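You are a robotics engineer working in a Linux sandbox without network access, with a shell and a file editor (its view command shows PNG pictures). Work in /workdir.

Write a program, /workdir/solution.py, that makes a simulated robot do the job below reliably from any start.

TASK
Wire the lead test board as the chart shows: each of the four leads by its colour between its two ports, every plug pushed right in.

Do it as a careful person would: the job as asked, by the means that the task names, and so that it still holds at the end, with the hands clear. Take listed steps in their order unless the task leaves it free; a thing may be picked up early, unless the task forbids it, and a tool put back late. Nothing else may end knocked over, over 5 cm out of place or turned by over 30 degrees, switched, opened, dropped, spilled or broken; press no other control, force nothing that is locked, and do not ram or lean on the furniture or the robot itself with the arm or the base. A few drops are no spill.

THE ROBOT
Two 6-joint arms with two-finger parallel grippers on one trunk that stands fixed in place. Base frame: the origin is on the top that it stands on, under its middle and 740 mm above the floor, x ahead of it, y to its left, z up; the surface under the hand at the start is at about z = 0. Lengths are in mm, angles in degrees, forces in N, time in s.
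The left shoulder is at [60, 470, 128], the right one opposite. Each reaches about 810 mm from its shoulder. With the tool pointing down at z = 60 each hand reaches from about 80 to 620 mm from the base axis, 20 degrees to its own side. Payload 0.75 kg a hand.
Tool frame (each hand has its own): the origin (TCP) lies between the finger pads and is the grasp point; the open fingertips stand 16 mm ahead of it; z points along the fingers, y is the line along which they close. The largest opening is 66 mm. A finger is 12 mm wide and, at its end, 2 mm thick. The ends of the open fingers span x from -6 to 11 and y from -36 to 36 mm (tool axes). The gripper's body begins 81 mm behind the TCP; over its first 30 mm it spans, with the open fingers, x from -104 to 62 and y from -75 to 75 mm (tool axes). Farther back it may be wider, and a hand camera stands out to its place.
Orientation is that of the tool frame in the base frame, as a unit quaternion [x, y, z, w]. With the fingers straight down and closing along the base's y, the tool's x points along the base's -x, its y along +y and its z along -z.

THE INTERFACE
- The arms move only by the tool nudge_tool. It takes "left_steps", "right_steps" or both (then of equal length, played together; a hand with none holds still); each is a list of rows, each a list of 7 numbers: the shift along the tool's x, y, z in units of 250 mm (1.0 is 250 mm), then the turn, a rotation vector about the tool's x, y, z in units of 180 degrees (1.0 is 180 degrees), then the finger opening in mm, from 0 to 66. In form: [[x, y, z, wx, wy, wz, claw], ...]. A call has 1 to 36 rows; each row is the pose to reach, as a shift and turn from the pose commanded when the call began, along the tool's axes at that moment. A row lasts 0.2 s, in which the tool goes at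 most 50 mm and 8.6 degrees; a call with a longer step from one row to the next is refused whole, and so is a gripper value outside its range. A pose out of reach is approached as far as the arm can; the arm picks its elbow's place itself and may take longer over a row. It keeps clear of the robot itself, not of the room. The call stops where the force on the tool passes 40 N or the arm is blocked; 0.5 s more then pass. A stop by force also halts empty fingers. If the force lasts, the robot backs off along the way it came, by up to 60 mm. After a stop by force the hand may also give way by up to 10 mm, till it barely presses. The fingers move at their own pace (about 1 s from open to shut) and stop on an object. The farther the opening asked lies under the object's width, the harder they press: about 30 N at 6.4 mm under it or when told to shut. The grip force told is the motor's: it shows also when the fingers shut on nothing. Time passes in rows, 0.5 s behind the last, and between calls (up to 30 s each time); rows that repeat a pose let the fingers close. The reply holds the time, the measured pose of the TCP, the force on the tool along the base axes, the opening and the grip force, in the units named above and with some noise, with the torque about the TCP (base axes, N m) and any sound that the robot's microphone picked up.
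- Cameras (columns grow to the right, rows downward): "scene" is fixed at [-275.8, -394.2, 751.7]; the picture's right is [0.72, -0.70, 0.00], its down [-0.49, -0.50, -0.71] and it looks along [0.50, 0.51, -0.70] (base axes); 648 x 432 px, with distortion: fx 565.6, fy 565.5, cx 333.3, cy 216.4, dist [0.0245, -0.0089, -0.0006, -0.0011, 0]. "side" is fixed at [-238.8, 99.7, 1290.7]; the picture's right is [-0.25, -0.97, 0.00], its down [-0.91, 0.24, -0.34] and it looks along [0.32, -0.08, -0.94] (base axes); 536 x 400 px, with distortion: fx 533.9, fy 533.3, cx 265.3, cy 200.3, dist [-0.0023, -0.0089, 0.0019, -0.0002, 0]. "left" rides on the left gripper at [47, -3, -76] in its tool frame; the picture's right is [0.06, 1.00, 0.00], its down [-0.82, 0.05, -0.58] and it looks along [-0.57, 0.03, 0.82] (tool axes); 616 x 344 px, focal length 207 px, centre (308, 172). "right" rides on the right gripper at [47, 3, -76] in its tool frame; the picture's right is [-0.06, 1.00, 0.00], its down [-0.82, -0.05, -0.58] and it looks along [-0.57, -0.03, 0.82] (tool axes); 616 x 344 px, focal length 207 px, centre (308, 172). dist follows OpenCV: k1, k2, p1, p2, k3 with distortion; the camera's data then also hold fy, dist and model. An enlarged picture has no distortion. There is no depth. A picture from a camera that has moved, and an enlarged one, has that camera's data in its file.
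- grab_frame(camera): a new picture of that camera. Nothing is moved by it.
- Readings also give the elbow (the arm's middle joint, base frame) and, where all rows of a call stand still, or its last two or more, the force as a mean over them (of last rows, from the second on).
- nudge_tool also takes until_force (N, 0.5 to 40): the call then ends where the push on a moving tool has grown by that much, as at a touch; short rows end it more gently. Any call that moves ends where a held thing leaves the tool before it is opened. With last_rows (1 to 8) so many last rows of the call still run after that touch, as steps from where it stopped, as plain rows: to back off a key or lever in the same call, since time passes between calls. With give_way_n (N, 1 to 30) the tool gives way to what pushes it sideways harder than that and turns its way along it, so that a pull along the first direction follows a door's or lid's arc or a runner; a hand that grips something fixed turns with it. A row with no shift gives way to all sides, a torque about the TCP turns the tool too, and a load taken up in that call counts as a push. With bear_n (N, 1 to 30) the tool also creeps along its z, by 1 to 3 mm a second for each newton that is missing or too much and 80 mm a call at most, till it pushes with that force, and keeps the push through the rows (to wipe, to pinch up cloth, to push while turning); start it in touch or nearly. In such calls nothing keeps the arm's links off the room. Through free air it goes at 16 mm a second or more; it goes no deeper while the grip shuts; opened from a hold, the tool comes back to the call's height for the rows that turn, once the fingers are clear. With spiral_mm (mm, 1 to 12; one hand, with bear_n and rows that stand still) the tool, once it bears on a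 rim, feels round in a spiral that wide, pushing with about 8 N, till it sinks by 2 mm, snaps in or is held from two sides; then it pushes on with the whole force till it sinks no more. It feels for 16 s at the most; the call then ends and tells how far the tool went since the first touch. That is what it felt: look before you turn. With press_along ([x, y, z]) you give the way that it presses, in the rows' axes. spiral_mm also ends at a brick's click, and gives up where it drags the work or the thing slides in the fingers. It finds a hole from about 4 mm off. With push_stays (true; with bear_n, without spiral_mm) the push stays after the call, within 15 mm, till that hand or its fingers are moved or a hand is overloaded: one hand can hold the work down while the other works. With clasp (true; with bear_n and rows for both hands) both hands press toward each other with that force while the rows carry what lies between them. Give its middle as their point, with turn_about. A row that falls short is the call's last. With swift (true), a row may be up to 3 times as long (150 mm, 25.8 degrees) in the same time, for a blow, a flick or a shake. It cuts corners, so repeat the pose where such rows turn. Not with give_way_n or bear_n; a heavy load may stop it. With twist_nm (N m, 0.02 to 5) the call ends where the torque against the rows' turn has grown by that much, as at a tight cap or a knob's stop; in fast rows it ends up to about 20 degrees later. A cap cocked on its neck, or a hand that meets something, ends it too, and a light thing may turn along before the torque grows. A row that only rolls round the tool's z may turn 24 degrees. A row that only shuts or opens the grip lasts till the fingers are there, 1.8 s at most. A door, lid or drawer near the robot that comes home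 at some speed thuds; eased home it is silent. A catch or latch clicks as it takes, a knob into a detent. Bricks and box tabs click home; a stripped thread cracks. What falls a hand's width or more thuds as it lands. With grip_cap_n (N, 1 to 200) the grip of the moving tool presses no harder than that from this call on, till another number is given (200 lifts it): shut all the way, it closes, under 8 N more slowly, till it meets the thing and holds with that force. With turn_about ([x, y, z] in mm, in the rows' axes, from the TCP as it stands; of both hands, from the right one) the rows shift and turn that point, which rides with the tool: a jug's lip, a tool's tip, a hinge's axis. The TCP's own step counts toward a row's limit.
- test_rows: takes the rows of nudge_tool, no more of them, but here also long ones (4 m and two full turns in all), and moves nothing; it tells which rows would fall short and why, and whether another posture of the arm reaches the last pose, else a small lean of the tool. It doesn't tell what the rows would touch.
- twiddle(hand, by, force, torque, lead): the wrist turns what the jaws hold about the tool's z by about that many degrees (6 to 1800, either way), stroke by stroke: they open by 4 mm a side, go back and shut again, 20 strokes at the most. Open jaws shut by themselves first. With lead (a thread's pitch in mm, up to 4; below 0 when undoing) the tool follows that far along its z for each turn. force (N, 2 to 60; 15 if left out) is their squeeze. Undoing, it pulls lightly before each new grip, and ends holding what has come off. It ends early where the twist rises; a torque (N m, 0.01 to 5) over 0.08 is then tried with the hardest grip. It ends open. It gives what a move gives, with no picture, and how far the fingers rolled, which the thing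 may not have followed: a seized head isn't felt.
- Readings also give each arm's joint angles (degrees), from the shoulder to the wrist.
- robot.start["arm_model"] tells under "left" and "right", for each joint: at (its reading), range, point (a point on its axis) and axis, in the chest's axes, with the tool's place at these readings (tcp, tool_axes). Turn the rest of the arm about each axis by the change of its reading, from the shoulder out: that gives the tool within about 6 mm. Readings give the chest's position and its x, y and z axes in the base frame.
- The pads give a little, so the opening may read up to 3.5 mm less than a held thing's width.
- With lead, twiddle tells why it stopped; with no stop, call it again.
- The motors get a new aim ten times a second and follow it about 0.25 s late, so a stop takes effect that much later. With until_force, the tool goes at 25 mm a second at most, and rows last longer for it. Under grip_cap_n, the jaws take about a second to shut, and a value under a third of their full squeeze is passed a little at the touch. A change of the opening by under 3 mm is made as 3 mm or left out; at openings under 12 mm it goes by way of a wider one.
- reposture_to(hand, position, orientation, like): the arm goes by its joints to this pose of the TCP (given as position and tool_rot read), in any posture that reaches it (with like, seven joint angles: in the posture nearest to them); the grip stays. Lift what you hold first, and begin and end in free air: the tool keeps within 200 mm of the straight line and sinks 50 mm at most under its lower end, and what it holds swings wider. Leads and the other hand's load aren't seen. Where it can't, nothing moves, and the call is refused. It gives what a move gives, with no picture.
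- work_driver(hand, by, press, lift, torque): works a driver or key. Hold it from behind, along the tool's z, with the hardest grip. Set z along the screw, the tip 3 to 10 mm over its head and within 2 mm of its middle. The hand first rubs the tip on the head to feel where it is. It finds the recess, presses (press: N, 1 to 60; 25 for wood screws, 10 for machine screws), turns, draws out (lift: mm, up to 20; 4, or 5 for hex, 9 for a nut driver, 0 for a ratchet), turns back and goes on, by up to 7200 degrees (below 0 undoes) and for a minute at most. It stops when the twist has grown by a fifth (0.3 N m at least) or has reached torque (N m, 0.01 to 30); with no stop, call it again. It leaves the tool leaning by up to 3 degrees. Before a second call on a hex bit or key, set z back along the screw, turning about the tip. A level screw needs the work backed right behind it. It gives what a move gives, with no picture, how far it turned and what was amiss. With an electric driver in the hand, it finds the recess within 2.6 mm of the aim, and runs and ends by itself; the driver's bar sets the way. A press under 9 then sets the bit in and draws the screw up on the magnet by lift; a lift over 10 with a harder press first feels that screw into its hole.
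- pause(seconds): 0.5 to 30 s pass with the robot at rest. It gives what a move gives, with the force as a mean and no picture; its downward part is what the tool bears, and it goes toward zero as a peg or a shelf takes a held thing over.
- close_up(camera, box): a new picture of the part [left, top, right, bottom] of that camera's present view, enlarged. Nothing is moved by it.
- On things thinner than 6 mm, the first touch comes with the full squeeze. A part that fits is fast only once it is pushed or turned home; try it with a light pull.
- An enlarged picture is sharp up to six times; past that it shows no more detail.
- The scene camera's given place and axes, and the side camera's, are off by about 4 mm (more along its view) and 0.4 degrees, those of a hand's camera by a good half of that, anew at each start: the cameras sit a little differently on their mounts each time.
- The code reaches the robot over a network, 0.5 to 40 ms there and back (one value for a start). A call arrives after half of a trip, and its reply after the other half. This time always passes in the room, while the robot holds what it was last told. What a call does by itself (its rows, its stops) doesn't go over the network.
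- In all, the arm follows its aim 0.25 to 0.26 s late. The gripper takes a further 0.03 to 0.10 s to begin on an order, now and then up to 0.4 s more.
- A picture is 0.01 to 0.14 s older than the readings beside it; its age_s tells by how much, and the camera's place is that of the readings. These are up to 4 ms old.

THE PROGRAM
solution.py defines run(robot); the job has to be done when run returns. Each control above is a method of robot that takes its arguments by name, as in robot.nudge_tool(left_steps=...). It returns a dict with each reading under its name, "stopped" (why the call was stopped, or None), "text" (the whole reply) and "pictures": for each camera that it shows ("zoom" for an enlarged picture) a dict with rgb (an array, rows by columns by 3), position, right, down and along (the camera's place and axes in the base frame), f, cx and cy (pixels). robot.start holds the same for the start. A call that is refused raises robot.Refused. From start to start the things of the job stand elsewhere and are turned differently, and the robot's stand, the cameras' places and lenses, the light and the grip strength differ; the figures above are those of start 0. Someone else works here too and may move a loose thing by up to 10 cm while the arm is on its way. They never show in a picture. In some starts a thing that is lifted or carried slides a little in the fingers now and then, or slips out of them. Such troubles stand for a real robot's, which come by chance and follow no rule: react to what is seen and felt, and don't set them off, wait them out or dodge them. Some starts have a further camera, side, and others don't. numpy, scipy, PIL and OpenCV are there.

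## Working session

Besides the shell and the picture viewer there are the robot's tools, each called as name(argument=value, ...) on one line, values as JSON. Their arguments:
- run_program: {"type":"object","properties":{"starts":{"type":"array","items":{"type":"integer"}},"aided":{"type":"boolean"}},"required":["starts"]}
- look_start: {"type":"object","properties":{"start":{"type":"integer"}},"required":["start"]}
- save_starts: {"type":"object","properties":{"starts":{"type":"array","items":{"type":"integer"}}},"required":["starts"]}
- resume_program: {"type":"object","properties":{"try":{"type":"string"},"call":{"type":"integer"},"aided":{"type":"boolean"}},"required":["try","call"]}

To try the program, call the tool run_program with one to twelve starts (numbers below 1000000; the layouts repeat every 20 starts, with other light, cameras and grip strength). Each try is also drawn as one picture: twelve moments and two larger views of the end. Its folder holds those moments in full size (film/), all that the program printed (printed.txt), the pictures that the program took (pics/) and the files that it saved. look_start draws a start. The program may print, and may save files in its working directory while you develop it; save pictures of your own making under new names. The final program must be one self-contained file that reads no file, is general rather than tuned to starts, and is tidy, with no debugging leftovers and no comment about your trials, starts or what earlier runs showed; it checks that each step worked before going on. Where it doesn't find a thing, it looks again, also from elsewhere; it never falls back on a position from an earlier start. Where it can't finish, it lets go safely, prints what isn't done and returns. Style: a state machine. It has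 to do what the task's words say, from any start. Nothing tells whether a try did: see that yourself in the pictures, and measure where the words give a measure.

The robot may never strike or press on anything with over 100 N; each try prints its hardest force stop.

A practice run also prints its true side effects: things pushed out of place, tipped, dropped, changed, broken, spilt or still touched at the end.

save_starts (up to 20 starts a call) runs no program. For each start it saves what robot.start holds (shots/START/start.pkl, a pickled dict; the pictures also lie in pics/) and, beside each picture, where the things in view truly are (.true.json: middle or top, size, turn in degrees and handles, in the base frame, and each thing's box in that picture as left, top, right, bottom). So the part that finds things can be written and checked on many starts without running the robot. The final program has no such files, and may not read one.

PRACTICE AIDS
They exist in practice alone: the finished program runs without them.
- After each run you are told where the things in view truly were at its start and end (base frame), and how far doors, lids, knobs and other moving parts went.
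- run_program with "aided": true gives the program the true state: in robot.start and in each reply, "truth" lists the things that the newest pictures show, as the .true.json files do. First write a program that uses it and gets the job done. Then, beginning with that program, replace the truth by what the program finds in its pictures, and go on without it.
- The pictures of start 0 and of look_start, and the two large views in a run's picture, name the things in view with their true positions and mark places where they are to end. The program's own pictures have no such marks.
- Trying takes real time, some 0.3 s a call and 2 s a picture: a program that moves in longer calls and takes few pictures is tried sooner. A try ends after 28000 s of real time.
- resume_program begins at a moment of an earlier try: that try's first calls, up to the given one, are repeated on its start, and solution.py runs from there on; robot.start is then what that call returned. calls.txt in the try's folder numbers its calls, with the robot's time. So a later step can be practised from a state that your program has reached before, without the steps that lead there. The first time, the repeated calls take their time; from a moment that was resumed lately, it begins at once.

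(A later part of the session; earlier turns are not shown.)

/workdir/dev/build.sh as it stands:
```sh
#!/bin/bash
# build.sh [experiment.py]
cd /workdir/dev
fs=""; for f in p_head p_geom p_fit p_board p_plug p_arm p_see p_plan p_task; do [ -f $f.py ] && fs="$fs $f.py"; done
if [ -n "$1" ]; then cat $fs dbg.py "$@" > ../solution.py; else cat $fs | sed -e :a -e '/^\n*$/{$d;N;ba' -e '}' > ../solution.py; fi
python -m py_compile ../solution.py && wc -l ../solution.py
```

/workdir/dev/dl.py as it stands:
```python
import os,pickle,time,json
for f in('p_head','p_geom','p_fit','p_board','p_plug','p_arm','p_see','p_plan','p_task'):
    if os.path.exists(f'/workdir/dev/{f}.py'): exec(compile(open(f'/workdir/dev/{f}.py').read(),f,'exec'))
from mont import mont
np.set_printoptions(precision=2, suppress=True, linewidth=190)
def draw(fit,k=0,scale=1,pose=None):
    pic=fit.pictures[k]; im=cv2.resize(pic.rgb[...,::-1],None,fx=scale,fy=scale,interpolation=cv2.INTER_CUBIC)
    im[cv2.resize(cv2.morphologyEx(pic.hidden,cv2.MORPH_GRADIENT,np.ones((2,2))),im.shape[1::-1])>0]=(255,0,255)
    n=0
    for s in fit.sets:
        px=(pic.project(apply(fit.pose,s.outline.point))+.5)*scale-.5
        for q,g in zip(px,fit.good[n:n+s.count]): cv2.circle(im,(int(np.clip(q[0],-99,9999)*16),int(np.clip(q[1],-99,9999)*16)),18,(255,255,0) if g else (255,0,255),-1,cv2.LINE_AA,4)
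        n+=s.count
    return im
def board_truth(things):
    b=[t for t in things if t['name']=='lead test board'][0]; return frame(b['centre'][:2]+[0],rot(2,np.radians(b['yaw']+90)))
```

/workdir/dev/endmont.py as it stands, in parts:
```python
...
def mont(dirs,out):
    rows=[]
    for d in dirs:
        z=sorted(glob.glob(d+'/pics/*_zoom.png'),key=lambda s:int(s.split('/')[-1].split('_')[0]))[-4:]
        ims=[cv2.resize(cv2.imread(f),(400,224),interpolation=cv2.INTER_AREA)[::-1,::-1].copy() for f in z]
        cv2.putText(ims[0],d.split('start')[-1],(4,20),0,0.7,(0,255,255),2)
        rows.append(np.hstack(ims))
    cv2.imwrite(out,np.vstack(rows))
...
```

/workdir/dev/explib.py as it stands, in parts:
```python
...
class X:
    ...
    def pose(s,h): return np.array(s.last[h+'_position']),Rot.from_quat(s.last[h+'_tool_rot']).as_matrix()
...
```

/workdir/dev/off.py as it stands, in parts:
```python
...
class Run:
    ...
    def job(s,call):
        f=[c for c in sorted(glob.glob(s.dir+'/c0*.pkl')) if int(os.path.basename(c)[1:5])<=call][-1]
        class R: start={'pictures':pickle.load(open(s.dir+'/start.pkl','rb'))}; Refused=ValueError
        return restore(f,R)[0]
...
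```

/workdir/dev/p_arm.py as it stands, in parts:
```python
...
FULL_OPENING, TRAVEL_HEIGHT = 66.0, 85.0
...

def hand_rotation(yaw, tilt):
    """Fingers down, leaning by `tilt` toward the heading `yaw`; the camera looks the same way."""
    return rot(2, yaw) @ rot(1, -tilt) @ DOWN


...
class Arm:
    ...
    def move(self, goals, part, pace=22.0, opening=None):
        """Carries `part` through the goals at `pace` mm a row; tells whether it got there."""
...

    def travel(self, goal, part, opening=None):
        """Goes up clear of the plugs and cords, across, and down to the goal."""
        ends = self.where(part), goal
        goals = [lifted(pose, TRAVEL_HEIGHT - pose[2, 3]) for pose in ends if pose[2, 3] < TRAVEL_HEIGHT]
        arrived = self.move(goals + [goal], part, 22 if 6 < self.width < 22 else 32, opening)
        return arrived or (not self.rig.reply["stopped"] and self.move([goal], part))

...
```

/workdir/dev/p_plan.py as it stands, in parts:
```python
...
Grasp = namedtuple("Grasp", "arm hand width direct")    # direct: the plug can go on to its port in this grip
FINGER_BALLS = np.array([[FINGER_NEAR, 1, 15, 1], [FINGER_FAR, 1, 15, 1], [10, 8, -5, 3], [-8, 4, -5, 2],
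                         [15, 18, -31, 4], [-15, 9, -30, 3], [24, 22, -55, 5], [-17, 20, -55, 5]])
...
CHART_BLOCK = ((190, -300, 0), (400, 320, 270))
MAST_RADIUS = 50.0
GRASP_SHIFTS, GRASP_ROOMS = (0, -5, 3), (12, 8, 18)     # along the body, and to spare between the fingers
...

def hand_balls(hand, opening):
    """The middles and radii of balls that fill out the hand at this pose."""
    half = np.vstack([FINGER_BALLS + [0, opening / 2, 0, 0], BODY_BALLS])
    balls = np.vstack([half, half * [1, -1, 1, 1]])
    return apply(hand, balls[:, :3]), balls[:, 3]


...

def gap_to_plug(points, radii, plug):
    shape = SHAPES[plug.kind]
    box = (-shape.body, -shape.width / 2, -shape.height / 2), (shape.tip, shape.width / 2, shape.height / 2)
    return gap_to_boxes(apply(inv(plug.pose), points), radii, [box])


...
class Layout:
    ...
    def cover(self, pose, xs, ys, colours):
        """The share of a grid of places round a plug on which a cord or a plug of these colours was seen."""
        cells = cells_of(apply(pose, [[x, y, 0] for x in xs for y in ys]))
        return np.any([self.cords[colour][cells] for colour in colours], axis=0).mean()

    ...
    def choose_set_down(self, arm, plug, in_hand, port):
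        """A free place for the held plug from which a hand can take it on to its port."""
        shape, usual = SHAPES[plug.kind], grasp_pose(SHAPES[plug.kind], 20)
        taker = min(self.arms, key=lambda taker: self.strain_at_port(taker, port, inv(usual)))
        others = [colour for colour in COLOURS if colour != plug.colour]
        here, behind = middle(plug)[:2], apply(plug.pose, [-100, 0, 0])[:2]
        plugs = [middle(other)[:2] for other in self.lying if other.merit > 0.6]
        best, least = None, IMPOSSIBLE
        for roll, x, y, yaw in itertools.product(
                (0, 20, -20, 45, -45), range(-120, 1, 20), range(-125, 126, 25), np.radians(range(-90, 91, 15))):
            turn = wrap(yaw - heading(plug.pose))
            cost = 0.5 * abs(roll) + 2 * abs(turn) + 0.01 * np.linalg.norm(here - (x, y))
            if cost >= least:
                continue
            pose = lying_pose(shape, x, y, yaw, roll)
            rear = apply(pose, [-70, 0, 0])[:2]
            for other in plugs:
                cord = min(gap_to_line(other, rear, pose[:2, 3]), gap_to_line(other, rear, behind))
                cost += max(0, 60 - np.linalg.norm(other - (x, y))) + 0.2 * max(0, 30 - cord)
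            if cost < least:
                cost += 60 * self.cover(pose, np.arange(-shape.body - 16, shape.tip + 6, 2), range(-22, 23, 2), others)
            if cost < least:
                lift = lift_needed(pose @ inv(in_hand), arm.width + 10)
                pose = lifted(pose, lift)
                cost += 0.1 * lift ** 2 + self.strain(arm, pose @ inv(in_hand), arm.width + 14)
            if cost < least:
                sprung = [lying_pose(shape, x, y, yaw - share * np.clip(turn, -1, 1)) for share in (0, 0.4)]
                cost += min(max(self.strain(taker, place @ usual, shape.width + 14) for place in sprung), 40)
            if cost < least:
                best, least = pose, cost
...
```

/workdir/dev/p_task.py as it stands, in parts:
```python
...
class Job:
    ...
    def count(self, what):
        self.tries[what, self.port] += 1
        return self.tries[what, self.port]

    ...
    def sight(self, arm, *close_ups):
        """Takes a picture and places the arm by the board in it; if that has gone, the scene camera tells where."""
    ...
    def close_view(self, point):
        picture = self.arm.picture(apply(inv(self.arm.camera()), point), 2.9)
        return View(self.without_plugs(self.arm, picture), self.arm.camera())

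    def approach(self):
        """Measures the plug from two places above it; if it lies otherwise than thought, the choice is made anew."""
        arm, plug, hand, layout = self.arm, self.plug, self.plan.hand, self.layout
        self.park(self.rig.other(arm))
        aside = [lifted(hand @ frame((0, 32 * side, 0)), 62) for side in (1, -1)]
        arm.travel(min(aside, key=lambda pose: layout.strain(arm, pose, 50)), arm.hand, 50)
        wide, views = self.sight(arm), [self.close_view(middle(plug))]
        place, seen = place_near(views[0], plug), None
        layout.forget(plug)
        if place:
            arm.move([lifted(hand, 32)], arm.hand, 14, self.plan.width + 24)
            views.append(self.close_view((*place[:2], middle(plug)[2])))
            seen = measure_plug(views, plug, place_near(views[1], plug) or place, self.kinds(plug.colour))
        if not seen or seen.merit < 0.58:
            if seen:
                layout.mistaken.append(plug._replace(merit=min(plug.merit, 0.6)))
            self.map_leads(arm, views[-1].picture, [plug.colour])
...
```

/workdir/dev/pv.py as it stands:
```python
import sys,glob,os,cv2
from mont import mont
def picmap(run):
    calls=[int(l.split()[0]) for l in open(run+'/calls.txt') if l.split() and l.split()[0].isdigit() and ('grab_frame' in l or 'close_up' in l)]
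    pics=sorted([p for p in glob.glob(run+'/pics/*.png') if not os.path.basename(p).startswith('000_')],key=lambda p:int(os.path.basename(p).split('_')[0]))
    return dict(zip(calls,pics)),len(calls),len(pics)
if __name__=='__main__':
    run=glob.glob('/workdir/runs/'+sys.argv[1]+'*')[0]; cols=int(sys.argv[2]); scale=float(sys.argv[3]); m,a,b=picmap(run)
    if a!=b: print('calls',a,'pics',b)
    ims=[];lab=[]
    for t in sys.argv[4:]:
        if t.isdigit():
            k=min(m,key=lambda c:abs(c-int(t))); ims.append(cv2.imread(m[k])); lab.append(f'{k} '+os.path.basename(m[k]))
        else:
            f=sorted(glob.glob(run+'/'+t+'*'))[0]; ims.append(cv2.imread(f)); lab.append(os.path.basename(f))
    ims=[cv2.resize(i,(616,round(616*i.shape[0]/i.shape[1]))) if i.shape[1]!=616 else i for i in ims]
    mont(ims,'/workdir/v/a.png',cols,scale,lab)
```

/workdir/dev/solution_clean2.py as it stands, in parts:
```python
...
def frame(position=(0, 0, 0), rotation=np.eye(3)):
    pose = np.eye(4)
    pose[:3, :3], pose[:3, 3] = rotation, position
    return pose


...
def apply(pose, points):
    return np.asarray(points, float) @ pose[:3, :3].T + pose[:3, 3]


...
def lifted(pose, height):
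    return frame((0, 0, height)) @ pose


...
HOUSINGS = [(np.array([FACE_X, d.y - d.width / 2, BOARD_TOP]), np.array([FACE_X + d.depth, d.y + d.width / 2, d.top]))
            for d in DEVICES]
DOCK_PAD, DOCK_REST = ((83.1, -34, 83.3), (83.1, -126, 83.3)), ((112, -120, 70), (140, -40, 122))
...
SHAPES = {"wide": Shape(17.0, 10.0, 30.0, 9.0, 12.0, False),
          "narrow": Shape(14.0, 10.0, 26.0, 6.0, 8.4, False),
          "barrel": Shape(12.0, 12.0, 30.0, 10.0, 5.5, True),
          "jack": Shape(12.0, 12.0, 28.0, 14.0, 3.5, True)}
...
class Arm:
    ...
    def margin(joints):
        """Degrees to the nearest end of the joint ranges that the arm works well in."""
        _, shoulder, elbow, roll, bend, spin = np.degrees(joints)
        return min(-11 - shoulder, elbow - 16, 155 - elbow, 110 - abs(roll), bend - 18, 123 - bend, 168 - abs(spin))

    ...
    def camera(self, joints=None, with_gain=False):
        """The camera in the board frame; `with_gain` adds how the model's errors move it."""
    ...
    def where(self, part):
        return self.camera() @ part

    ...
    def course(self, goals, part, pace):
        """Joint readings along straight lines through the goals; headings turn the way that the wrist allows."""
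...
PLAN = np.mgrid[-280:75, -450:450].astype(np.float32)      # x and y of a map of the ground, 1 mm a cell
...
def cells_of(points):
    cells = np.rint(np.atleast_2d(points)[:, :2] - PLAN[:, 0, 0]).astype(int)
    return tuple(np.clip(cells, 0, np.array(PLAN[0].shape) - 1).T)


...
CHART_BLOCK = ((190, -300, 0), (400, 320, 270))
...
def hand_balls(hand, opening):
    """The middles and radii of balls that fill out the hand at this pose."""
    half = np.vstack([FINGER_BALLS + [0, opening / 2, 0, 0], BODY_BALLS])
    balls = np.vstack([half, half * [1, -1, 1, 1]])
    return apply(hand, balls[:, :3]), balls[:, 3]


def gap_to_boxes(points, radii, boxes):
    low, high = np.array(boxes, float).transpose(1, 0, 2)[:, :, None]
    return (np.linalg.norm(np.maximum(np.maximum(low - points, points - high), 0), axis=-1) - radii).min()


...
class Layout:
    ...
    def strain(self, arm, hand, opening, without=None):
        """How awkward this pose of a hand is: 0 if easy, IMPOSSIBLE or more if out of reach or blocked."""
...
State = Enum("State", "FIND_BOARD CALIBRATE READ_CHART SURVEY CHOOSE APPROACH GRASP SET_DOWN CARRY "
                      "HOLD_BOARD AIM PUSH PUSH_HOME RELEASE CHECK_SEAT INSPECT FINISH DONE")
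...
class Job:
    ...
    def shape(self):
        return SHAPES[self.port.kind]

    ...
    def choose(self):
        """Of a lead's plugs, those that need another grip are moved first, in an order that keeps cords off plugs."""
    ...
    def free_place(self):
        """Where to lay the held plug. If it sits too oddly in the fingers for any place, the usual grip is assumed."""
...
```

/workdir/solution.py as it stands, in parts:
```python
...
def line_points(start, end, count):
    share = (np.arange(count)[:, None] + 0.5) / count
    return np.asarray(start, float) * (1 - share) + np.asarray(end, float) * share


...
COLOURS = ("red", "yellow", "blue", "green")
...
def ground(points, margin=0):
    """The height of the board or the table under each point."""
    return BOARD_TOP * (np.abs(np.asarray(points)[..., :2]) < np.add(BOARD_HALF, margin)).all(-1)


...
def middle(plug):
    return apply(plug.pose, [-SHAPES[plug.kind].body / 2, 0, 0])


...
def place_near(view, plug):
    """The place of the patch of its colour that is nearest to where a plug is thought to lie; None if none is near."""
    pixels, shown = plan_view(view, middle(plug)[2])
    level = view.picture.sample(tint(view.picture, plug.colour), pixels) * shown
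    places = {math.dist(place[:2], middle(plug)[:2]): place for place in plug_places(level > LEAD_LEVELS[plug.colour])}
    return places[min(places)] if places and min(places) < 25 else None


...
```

View /workdir/v/a.png

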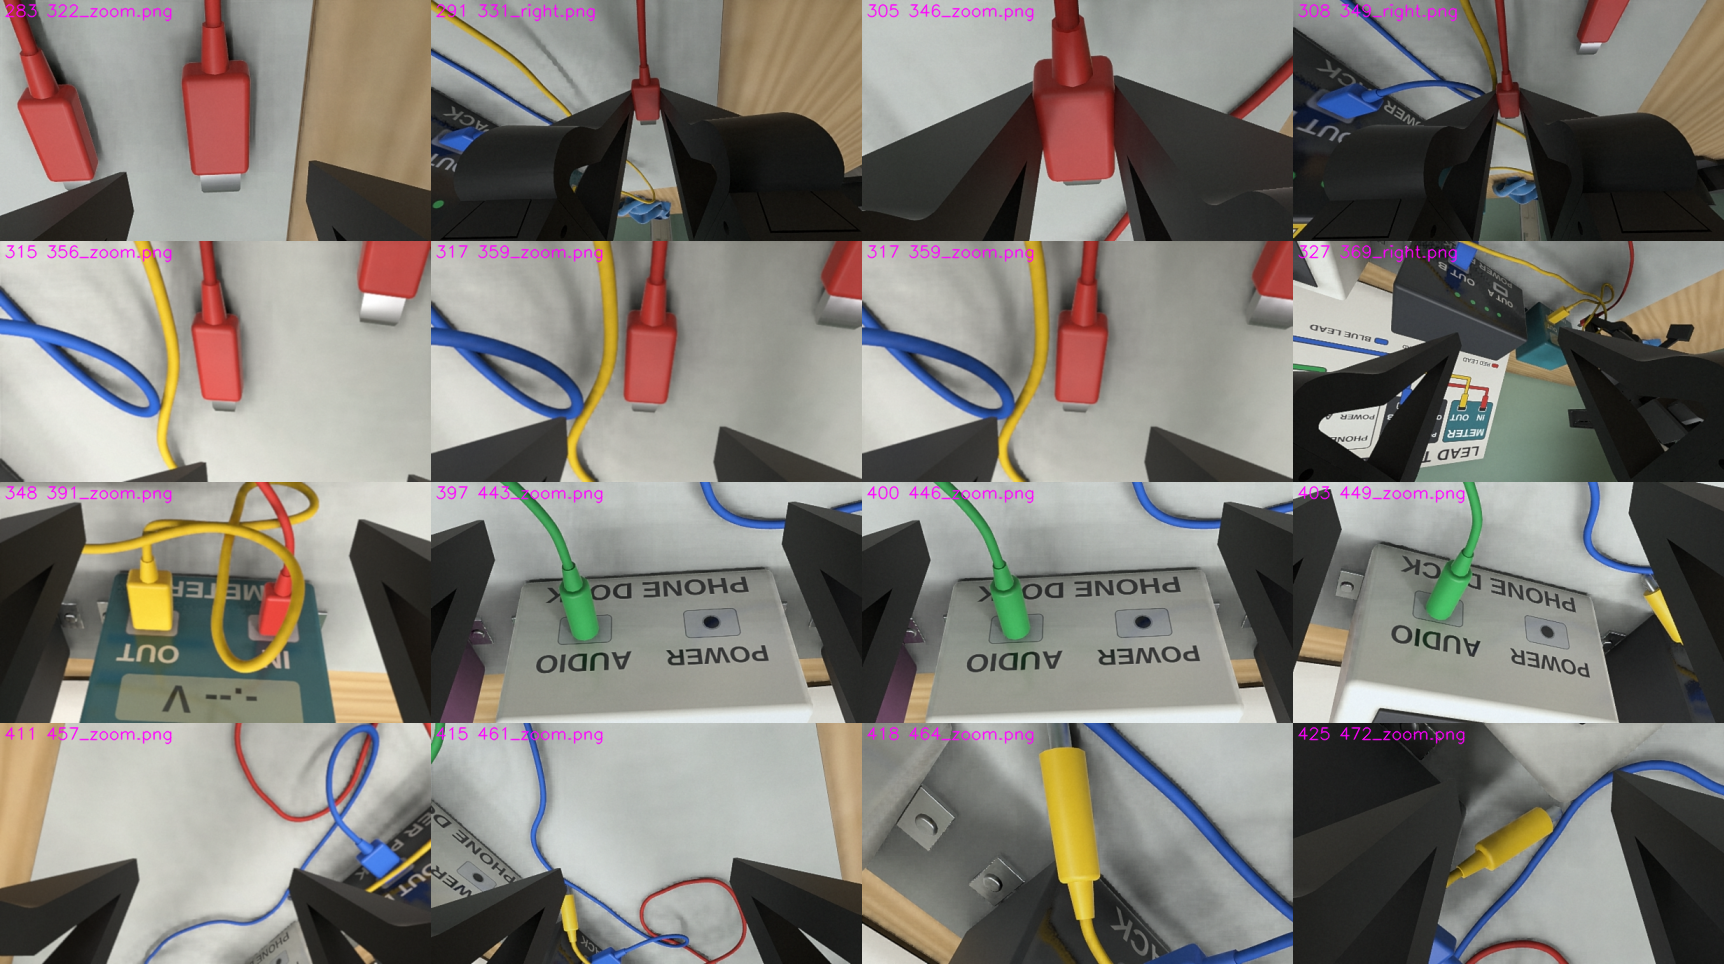

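```bash
cd /workdir/dev; ls ../runs/032_start406/*.pkl | tr '\n' ' ' | sed 's|../runs/032_start406/||g'; cat > t_sd.py <<'EOF'
exec(open('/workdir/dev/off.py').read())
import sys
COL={'red':(0,0,255),'yellow':(0,200,230),'blue':(255,80,0),'green':(0,160,0)}
def mapim(j):
    im=np.full(PLAN[0].shape+(3,),235,np.uint8)
    for c,m in j.layout.cords.items(): im[m]=COL[c]
    return im
def drawplug(im,pose,shape,col):
    pts=apply(pose,[[-shape.body,-shape.width/2,0],[0,-shape.width/2,0],[shape.tip,0,0],[0,shape.width/2,0],[-shape.body,shape.width/2,0]])
    cv2.polylines(im,[np.array(cells_of(pts))[::-1].T.astype(np.int32).copy()],True,col,1)
def crop(im): return im[::-1,::-1][0:260,150:680].copy()
if __name__=='__main__':
    ims=[];lab=[]
    for d in sorted(sum((glob.glob(f'/workdir/runs/{p}*') for p in sys.argv[1:]),[])):
        r=Run(os.path.basename(d))
        fs=sorted(glob.glob(d+'/c0*_SET_DOWN.pkl'))
        for f in fs[-1:]:
            n=int(os.path.basename(f)[1:5]); j=r.job(n); im=mapim(j)
            for p in j.layout.lying: drawplug(im,p.pose,SHAPES[p.kind],(0,0,0))
            place=j.free_place(); drawplug(im,place,j.shape,(255,0,255))
            nxt=[int(os.path.basename(g)[1:5]) for g in sorted(glob.glob(d+'/c0*_CHOOSE.pkl')) if int(os.path.basename(g)[1:5])>n][0]
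            j2=r.job(nxt); drawplug(im,j2.layout.lying[-1].pose,j.shape,(160,160,0))
            ims.append(crop(im)); lab.append(d[-8:]+f' {n} {j.plug.colour}')
    mont(ims,'/workdir/v/a.png',3,1,lab)
EOF
python t_sd.py 032
```

```text
c0030_CHOOSE.pkl c0046_AIM.pkl c0064_CHOOSE.pkl c0082_AIM.pkl c0102_CHOOSE.pkl c0113_SET_DOWN.pkl c0120_CHOOSE.pkl c0137_AIM.pkl c0161_CHOOSE.pkl c0167_CHOOSE.pkl c0183_AIM.pkl c0201_CHOOSE.pkl c0220_AIM.pkl c0237_CHOOSE.pkl c0257_AIM.pkl c0277_CHOOSE.pkl c0287_SET_DOWN.pkl c0294_CHOOSE.pkl c0304_SET_DOWN.pkl c0311_CHOOSE.pkl c0331_AIM.pkl c0352_CHOOSE.pkl c0369_AIM.pkl c0388_CHOOSE.pkl c0388_INSPECT.pkl c0404_CHOOSE.pkl c0415_CHOOSE.pkl c0420_CHOOSE.pkl c0441_AIM.pkl c0489_CHOOSE.pkl c0489_INSPECT.pkl start.pkl 
```

View /workdir/v/a.png

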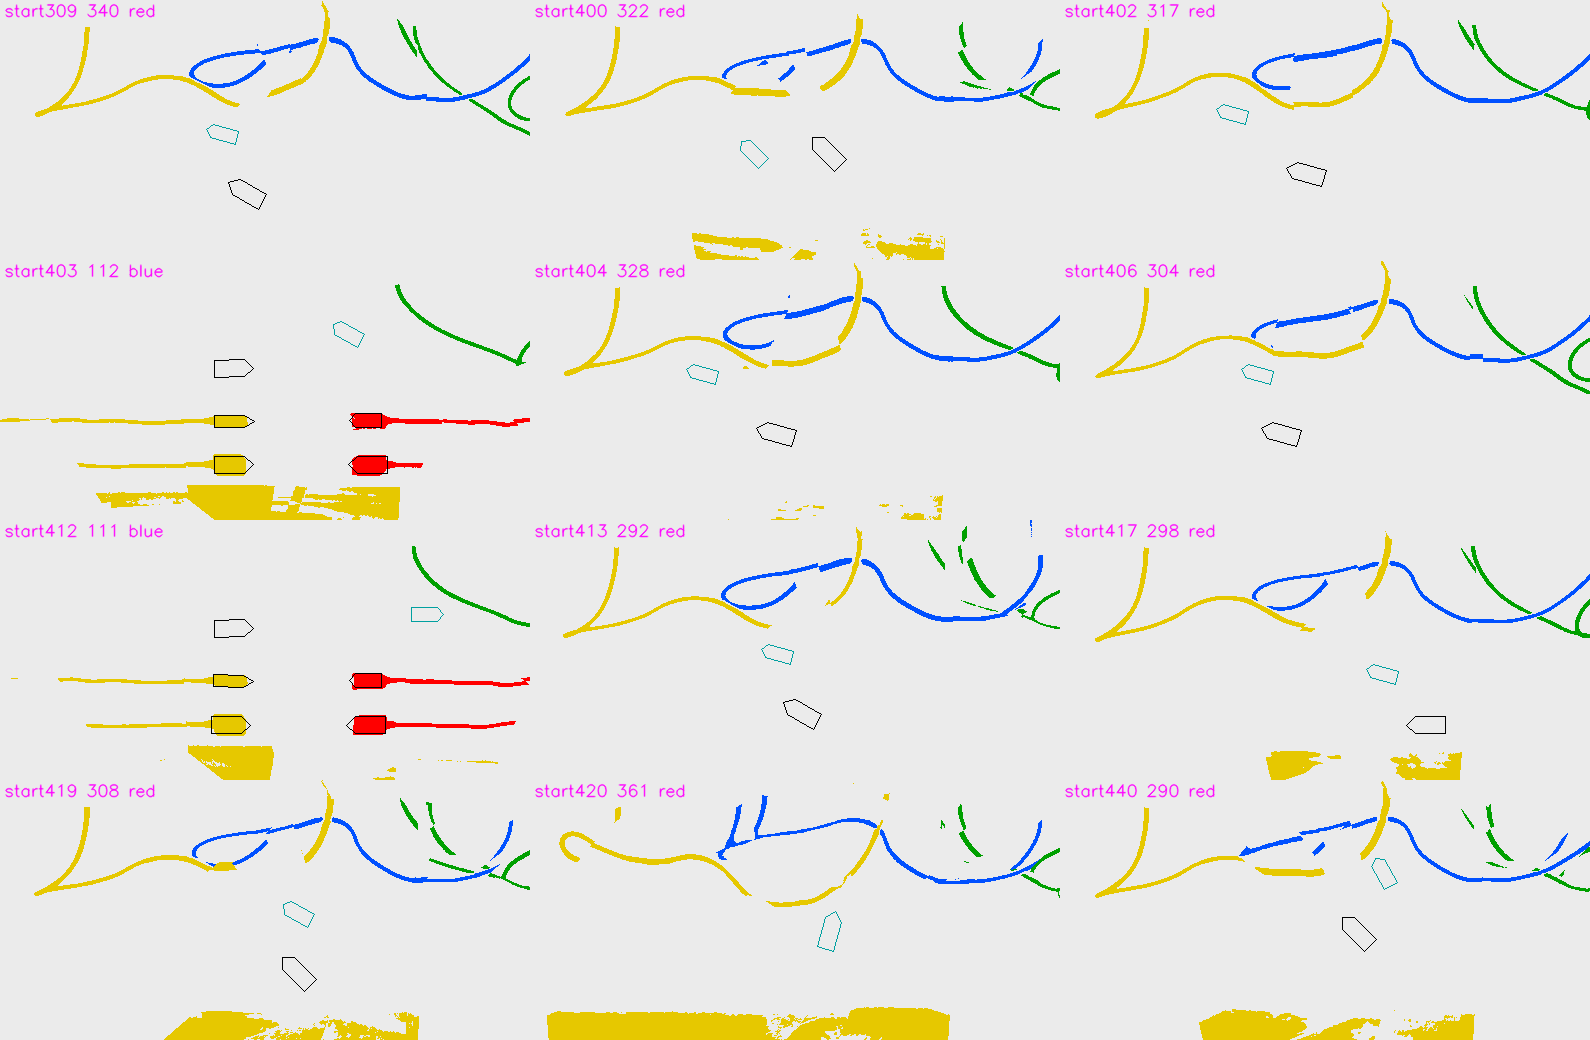

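```bash
cd /workdir/dev; grep -n "cover\|TRAVEL_HEIGHT\|CHART_BLOCK\|DOCK_REST" p_*.py; cat > t_tr.py <<'EOF'
exec(open('/workdir/dev/off.py').read())
import sys
def rooms(arm,goal,part,opening):
    out=[]
    ends=arm.where(part),goal
    for height in(85,115,145,175):
        goals=[lifted(p,height-p[2,3]) for p in ends if p[2,3]<height]+[goal]
        path=arm.course(goals,part,15)
        g=[gap_to_boxes(*hand_balls(arm.camera(q)@arm.hand,max(arm.width,opening)),[*HOUSINGS,DOCK_REST,CHART_BLOCK]) for q in path]
        out.append((round(min(g),1),round(min(arm.margin(q) for q in path)),len(path)))
    return out,round(g[0]),round(g[-1])
for d in sorted(sum((glob.glob(f'/workdir/runs/{p}*') for p in sys.argv[1:]),[])):
    r=Run(os.path.basename(d))
    for f in sorted(glob.glob(d+'/c0*_CHOOSE.pkl')):
        n=int(os.path.basename(f)[1:5]); j=r.job(n)
        if j.choose() is not State.APPROACH: continue
        arm=j.arm; hand=j.plan.hand
        aside=min([lifted(hand@frame((0,32*s,0)),62) for s in(1,-1)],key=lambda p:j.layout.strain(arm,p,50))
        x=rooms(arm,aside,arm.hand,50)
        if x[0][0][0]<8: print(d[-8:],n,j.port.name,arm.side,x)
EOF
export OMP_NUM_THREADS=1 OPENBLAS_NUM_THREADS=1; time python t_tr.py 032 024
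```

```text
p_arm.py:11:FULL_OPENING, TRAVEL_HEIGHT = 66.0, 85.0
p_arm.py:263:        goals = [lifted(pose, TRAVEL_HEIGHT - pose[2, 3]) for pose in ends if pose[2, 3] < TRAVEL_HEIGHT]
p_board.py:18:DOCK_PAD, DOCK_REST = ((83.1, -34, 83.3), (83.1, -126, 83.3)), ((112, -120, 70), (140, -40, 122))
p_board.py:73:    hidden = sight_meets_box(outline.point, eye, *DOCK_REST, upto=1)
p_plan.py:10:CHART_BLOCK = ((190, -300, 0), (400, 320, 270))
p_plan.py:87:    def cover(self, pose, xs, ys, colours):
p_plan.py:97:        room = min(gap_to_boxes(points, radii, [*HOUSINGS, DOCK_REST, CHART_BLOCK, *plugs]), mast.min())
p_plan.py:121:            cost += 20 * self.cover(upright(hand @ frame(FINGERTIP)), np.arange(-11, 2, 2), sides, COLOURS)
p_plan.py:150:                cost += 60 * self.cover(pose, np.arange(-shape.body - 16, shape.tip + 6, 2), range(-22, 23, 2), others)
_start80 121 SPEAKER POWER right ([(np.float64(4.5), 27, 22), (np.float64(4.5), 22, 24), (np.float64(4.5), 17, 26), (np.float64(4.5), 11, 30)], 133, 4)
_start92 162 SPEAKER POWER right ([(np.float64(7.7), 28, 27), (np.float64(7.7), 24, 29), (np.float64(7.7), 19, 32), (np.float64(7.7), 12, 36)], 75, 8)
start400 146 SPEAKER POWER right ([(np.float64(4.5), 22, 22), (np.float64(4.5), 18, 24), (np.float64(4.5), 12, 26), (np.float64(4.5), 5, 30)], 133, 4)
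start406 415 PHONE DOCK POWER right ([(np.float64(3.4), 28, 11), (np.float64(3.4), 28, 13), (np.float64(3.4), 28, 17), (np.float64(3.4), 28, 21)], 88, 3)
start406 420 PHONE DOCK POWER right ([(np.float64(-3.0), 13, 68), (np.float64(-1.0), 9, 72), (np.float64(5.8), 6, 76), (np.float64(5.8), -4, 80)], 6, 15)
start413 122 SPEAKER POWER right ([(np.float64(4.5), 25, 22), (np.float64(4.5), 20, 24), (np.float64(4.5), 14, 26), (np.float64(4.5), 6, 30)], 134, 5)
start419 127 SPEAKER POWER right ([(np.float64(4.5), 21, 22), (np.float64(4.5), 17, 24), (np.float64(4.5), 9, 26), (np.float64(4.5), -3, 30)], 132, 4)
start420 122 SPEAKER POWER right ([(np.float64(4.7), 22, 22), (np.float64(4.7), 18, 24), (np.float64(4.7), 12, 26), (np.float64(4.7), 5, 30)], 134, 5)
start440 117 SPEAKER POWER right ([(np.float64(4.5), 22, 22), (np.float64(4.5), 18, 24), (np.float64(4.5), 12, 26), (np.float64(4.5), 5, 30)], 132, 4)
real	0m34.074s
user	0m33.286s
sys	0m0.351s
```

```bash
cd /workdir/dev; mkdir -p bak7; cp p_*.py bak7/; python - <<'EOF'
def sub(fn, old, new):
    s=open(fn).read()
    assert s.count(old)==1,(fn,old,s.count(old))
    open(fn,'w').write(s.replace(old,new))
def cut(fn,a,b):
    s=open(fn).read(); i=s.index(a); k=s.index(b,i); open(fn,'w').write(s[:i]+s[k:]); return s[i:k]
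balls=cut('p_plan.py','FINGER_BALLS = ','CHART_BLOCK = ')
cut('p_plan.py','CHART_BLOCK = ','MAST_RADIUS')
funcs=cut('p_plan.py','def hand_balls','def gap_to_plug')
sub('p_board.py',"""((112, -120, 70), (140, -40, 122))
""","""((112, -120, 70), (140, -40, 122))
CHART_BLOCK = ((190, -300, 0), (400, 320, 270))
FIXTURES = [*HOUSINGS, DOCK_REST, CHART_BLOCK]
""")
sub('p_plan.py',"[*HOUSINGS, DOCK_REST, CHART_BLOCK, *plugs]","FIXTURES + plugs")
sub('p_arm.py',"FULL_OPENING, TRAVEL_HEIGHT = 66.0, 85.0\n",balls+"FULL_OPENING, TRAVEL_HEIGHTS = 66.0, (85, 115, 145)\n")
sub('p_arm.py',"def hand_rotation(",funcs+"def hand_rotation(")
old=cut('p_arm.py',"    def travel(","        return arrived or")
sub('p_arm.py',"        return arrived or",'''    def room_along(self, goals, part, opening):
        """The least gap between the hand and the devices or the chart on the way through these goals."""
        hands = [self.camera(joints) @ self.hand for joints in self.course(goals, part, 15)[1:]]
        return min(gap_to_boxes(*hand_balls(hand, max(self.width, opening or 0)), FIXTURES) for hand in hands)

    def travel(self, goal, part, opening=None):
        """Goes up clear of the plugs and cords, across, and down to the goal; higher, if a device is in the way."""
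        ends = self.where(part), goal
        routes = [[lifted(pose, height - pose[2, 3]) for pose in ends if pose[2, 3] < height] + [goal]
                  for height in TRAVEL_HEIGHTS]
        route = max(routes, key=lambda route: min(round(self.room_along(route, part, opening)), 3))
        arrived = self.move(route, part, 22 if 6 < self.width < 22 else 32, opening)
        return arrived or''')
# cords
sub('p_plan.py','''    def cover(self, pose, xs, ys, colours):
        """The share of a grid of places round a plug on which a cord or a plug of these colours was seen."""
        cells = cells_of(apply(pose, [[x, y, 0] for x in xs for y in ys]))
        return np.any([self.cords[colour][cells] for colour in colours], axis=0).mean()
''','''    def cover(self, pose, xs, ys):
        """The share of a grid of places round a plug on which a cord or a plug was seen."""
        cells = cells_of(apply(pose, [[x, y, 0] for x in xs for y in ys]))
        return np.any([cords[cells] for cords in self.cords.values()], axis=0).mean()

    def room_for(self, colour):
        """A map of the distance to the nearest lead of another colour on the board."""
        taken = np.any([self.cords[other] for other in COLOURS if other != colour], axis=0)
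        taken &= ground(np.dstack(PLAN), -5) > 0
        return cv2.distanceTransform((~taken).astype(np.uint8), cv2.DIST_L2, 5)
''')
sub('p_plan.py',"np.arange(-11, 2, 2), sides, COLOURS)","np.arange(-11, 2, 2), sides)")
sub('p_plan.py',"        others = [colour for colour in COLOURS if colour != plug.colour]\n",
 "        room, axis = self.room_for(plug.colour), line_points((-shape.body - 20, 0, 0), (shape.tip + 8, 0, 0), 10)\n")
sub('p_plan.py',"""            if cost < least:
                cost += 60 * self.cover(pose, np.arange(-shape.body - 16, shape.tip + 6, 2), range(-22, 23, 2), others)
""","""            cost += 0.012 * max(0, 50 - room[cells_of(apply(pose, axis))].min()) ** 2
""")
sub('p_task.py',"""        wide, views = self.sight(arm), [self.close_view(middle(plug))]
        place, seen = place_near(views[0], plug), None
""","""        stopped, wide = self.rig.reply["stopped"], self.sight(arm)
        if stopped:
            self.count("miss")
            return State.CHOOSE
        views = [self.close_view(middle(plug))]
        place, seen = place_near(views[0], plug), None
""")
EOF
./build.sh; awk 'length>120' ../solution.py; sed -i 's/fs\[-1:\]/fs[-int(os.environ.get("K",1)):][:1]/' t_sd.py; export OMP_NUM_THREADS=1 OPENBLAS_NUM_THREADS=1; time python t_sd.py 032; cp ../v/a.png ../v/b.png;  K=2 python t_sd.py 032
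```

```text
1778 ../solution.py
real	0m2.026s
user	0m1.935s
sys	0m0.080s
```

View /workdir/v/b.png

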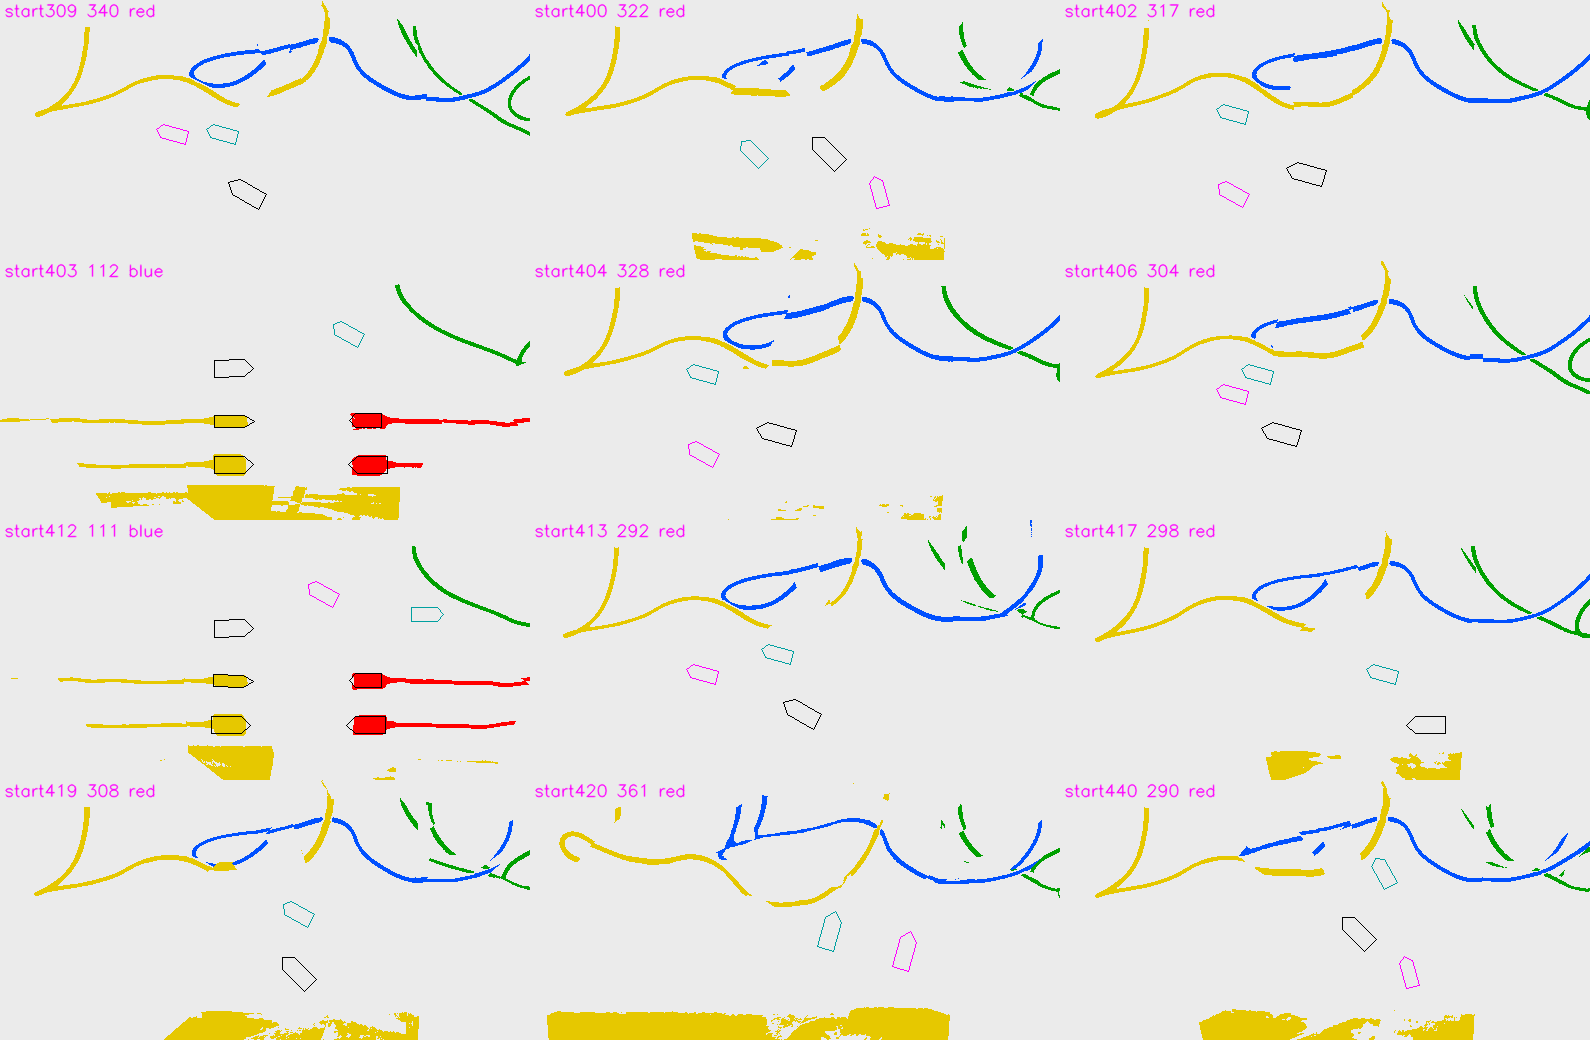

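View /workdir/v/a.png

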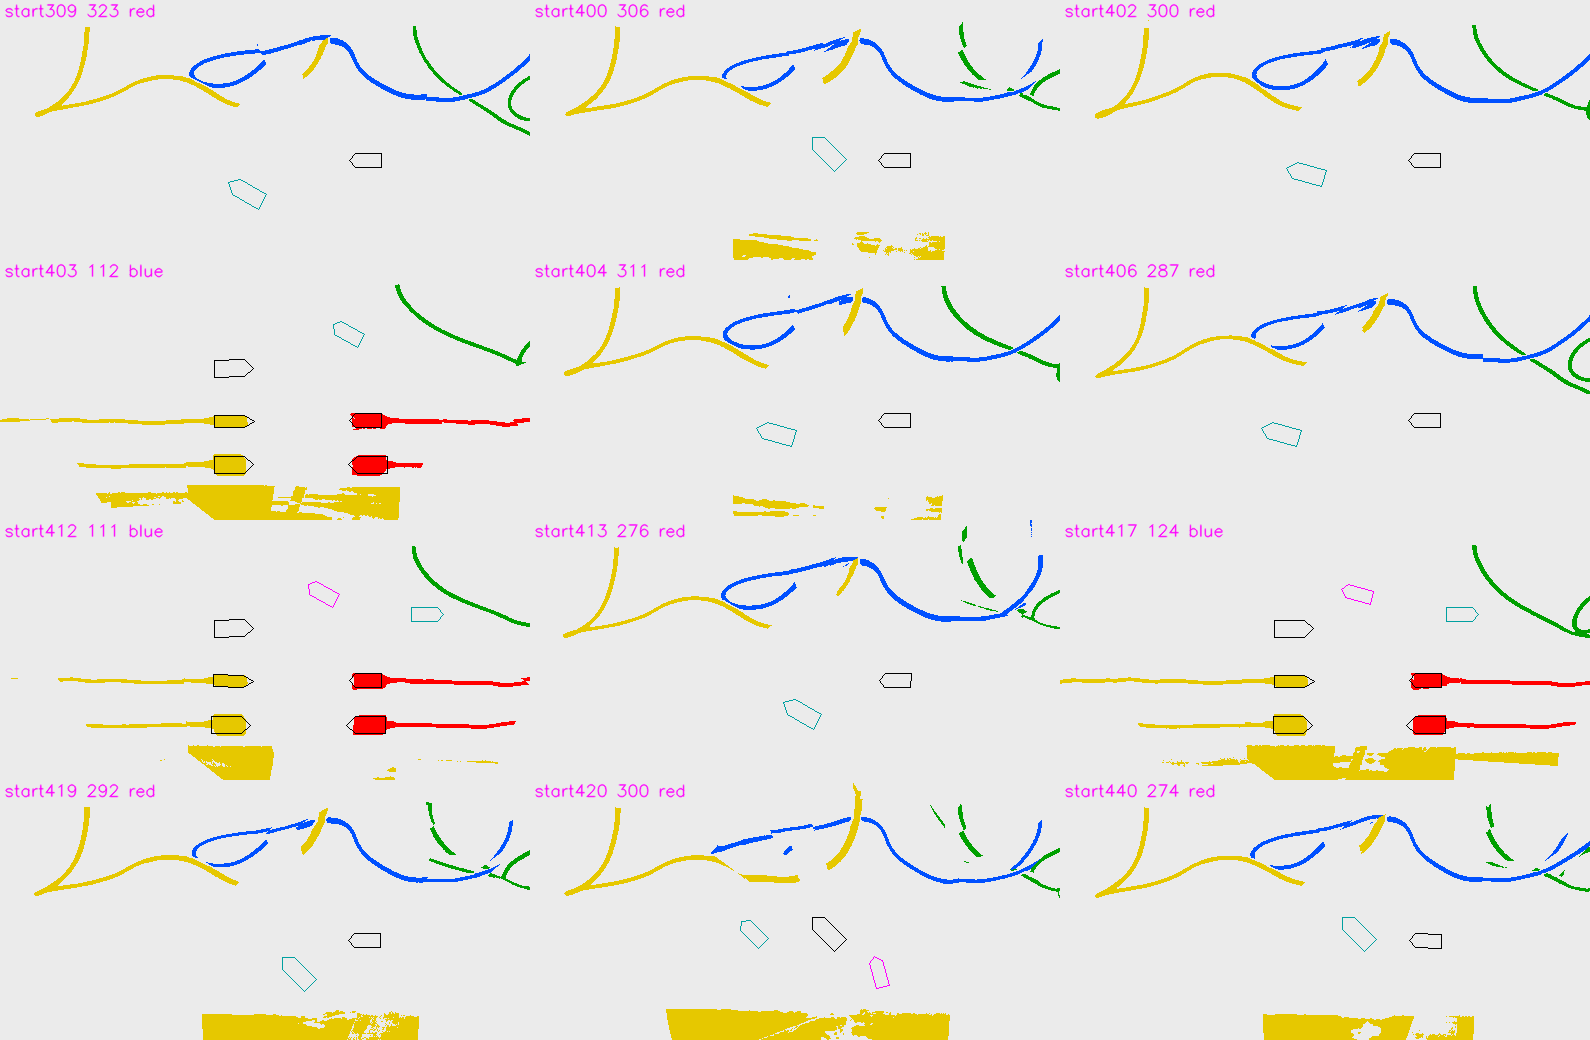

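```bash
cd /workdir/dev; ls; ./build.sh trace.py; wc -l ../solution.py; ls ../runs | tail -5
```

```text
PL.pkl
V3.pkl
V4.pkl
V5.pkl
a2.py
a3.py
allzoom.py
ba1.py
ba2.py
ba3.py
ba4.py
ba_model.py
bak7
build.sh
cal1.py
cal2.py
chartset.py
dbg.py
depth.py
dk1.py
dk2.py
dk3.py
dk4.py
dl.py
drop.py
e1.py
e2.py
e3.py
e4.py
e5.py
e9.py
endcheck.py
endmont.py
explib.py
fing1.py
g1.py
hc.py
kin.py
kinds.pkl
lag1.py
lag2.py
lag3.py
lag4.py
lag5.py
lag6.py
mont.py
odd.sh
off.py
p_arm.py
p_board.py
p_fit.py
p_geom.py
p_head.py
p_plan.py
p_plug.py
p_see.py
p_task.py
plug1.py
plug2.py
pv.py
rect0.py
shove.py
solution_before_tidy.py
solution_clean2.py
st1.py
st2.py
st3.py
st4.py
st5.py
st6.py
t_309.py
t_board.py
t_board2.py
t_chart.py
t_chart2.py
t_col.py
t_fing.py
t_fing2.py
t_kind.py
t_kind2.py
t_odd.py
t_plan.py
t_plan2.py
t_rail.py
t_sd.py
t_seat.py
t_see.py
t_tail.py
t_tr.py
top.py
touch.py
trace.py
x1.py
x2.py
x3.py
x4.py
x5.py
x6.py
x7.py
x8.py
x9.py
xl.py
1907 ../solution.py
1907 ../solution.py
032_start413
032_start417
032_start419
032_start420
032_start440
```

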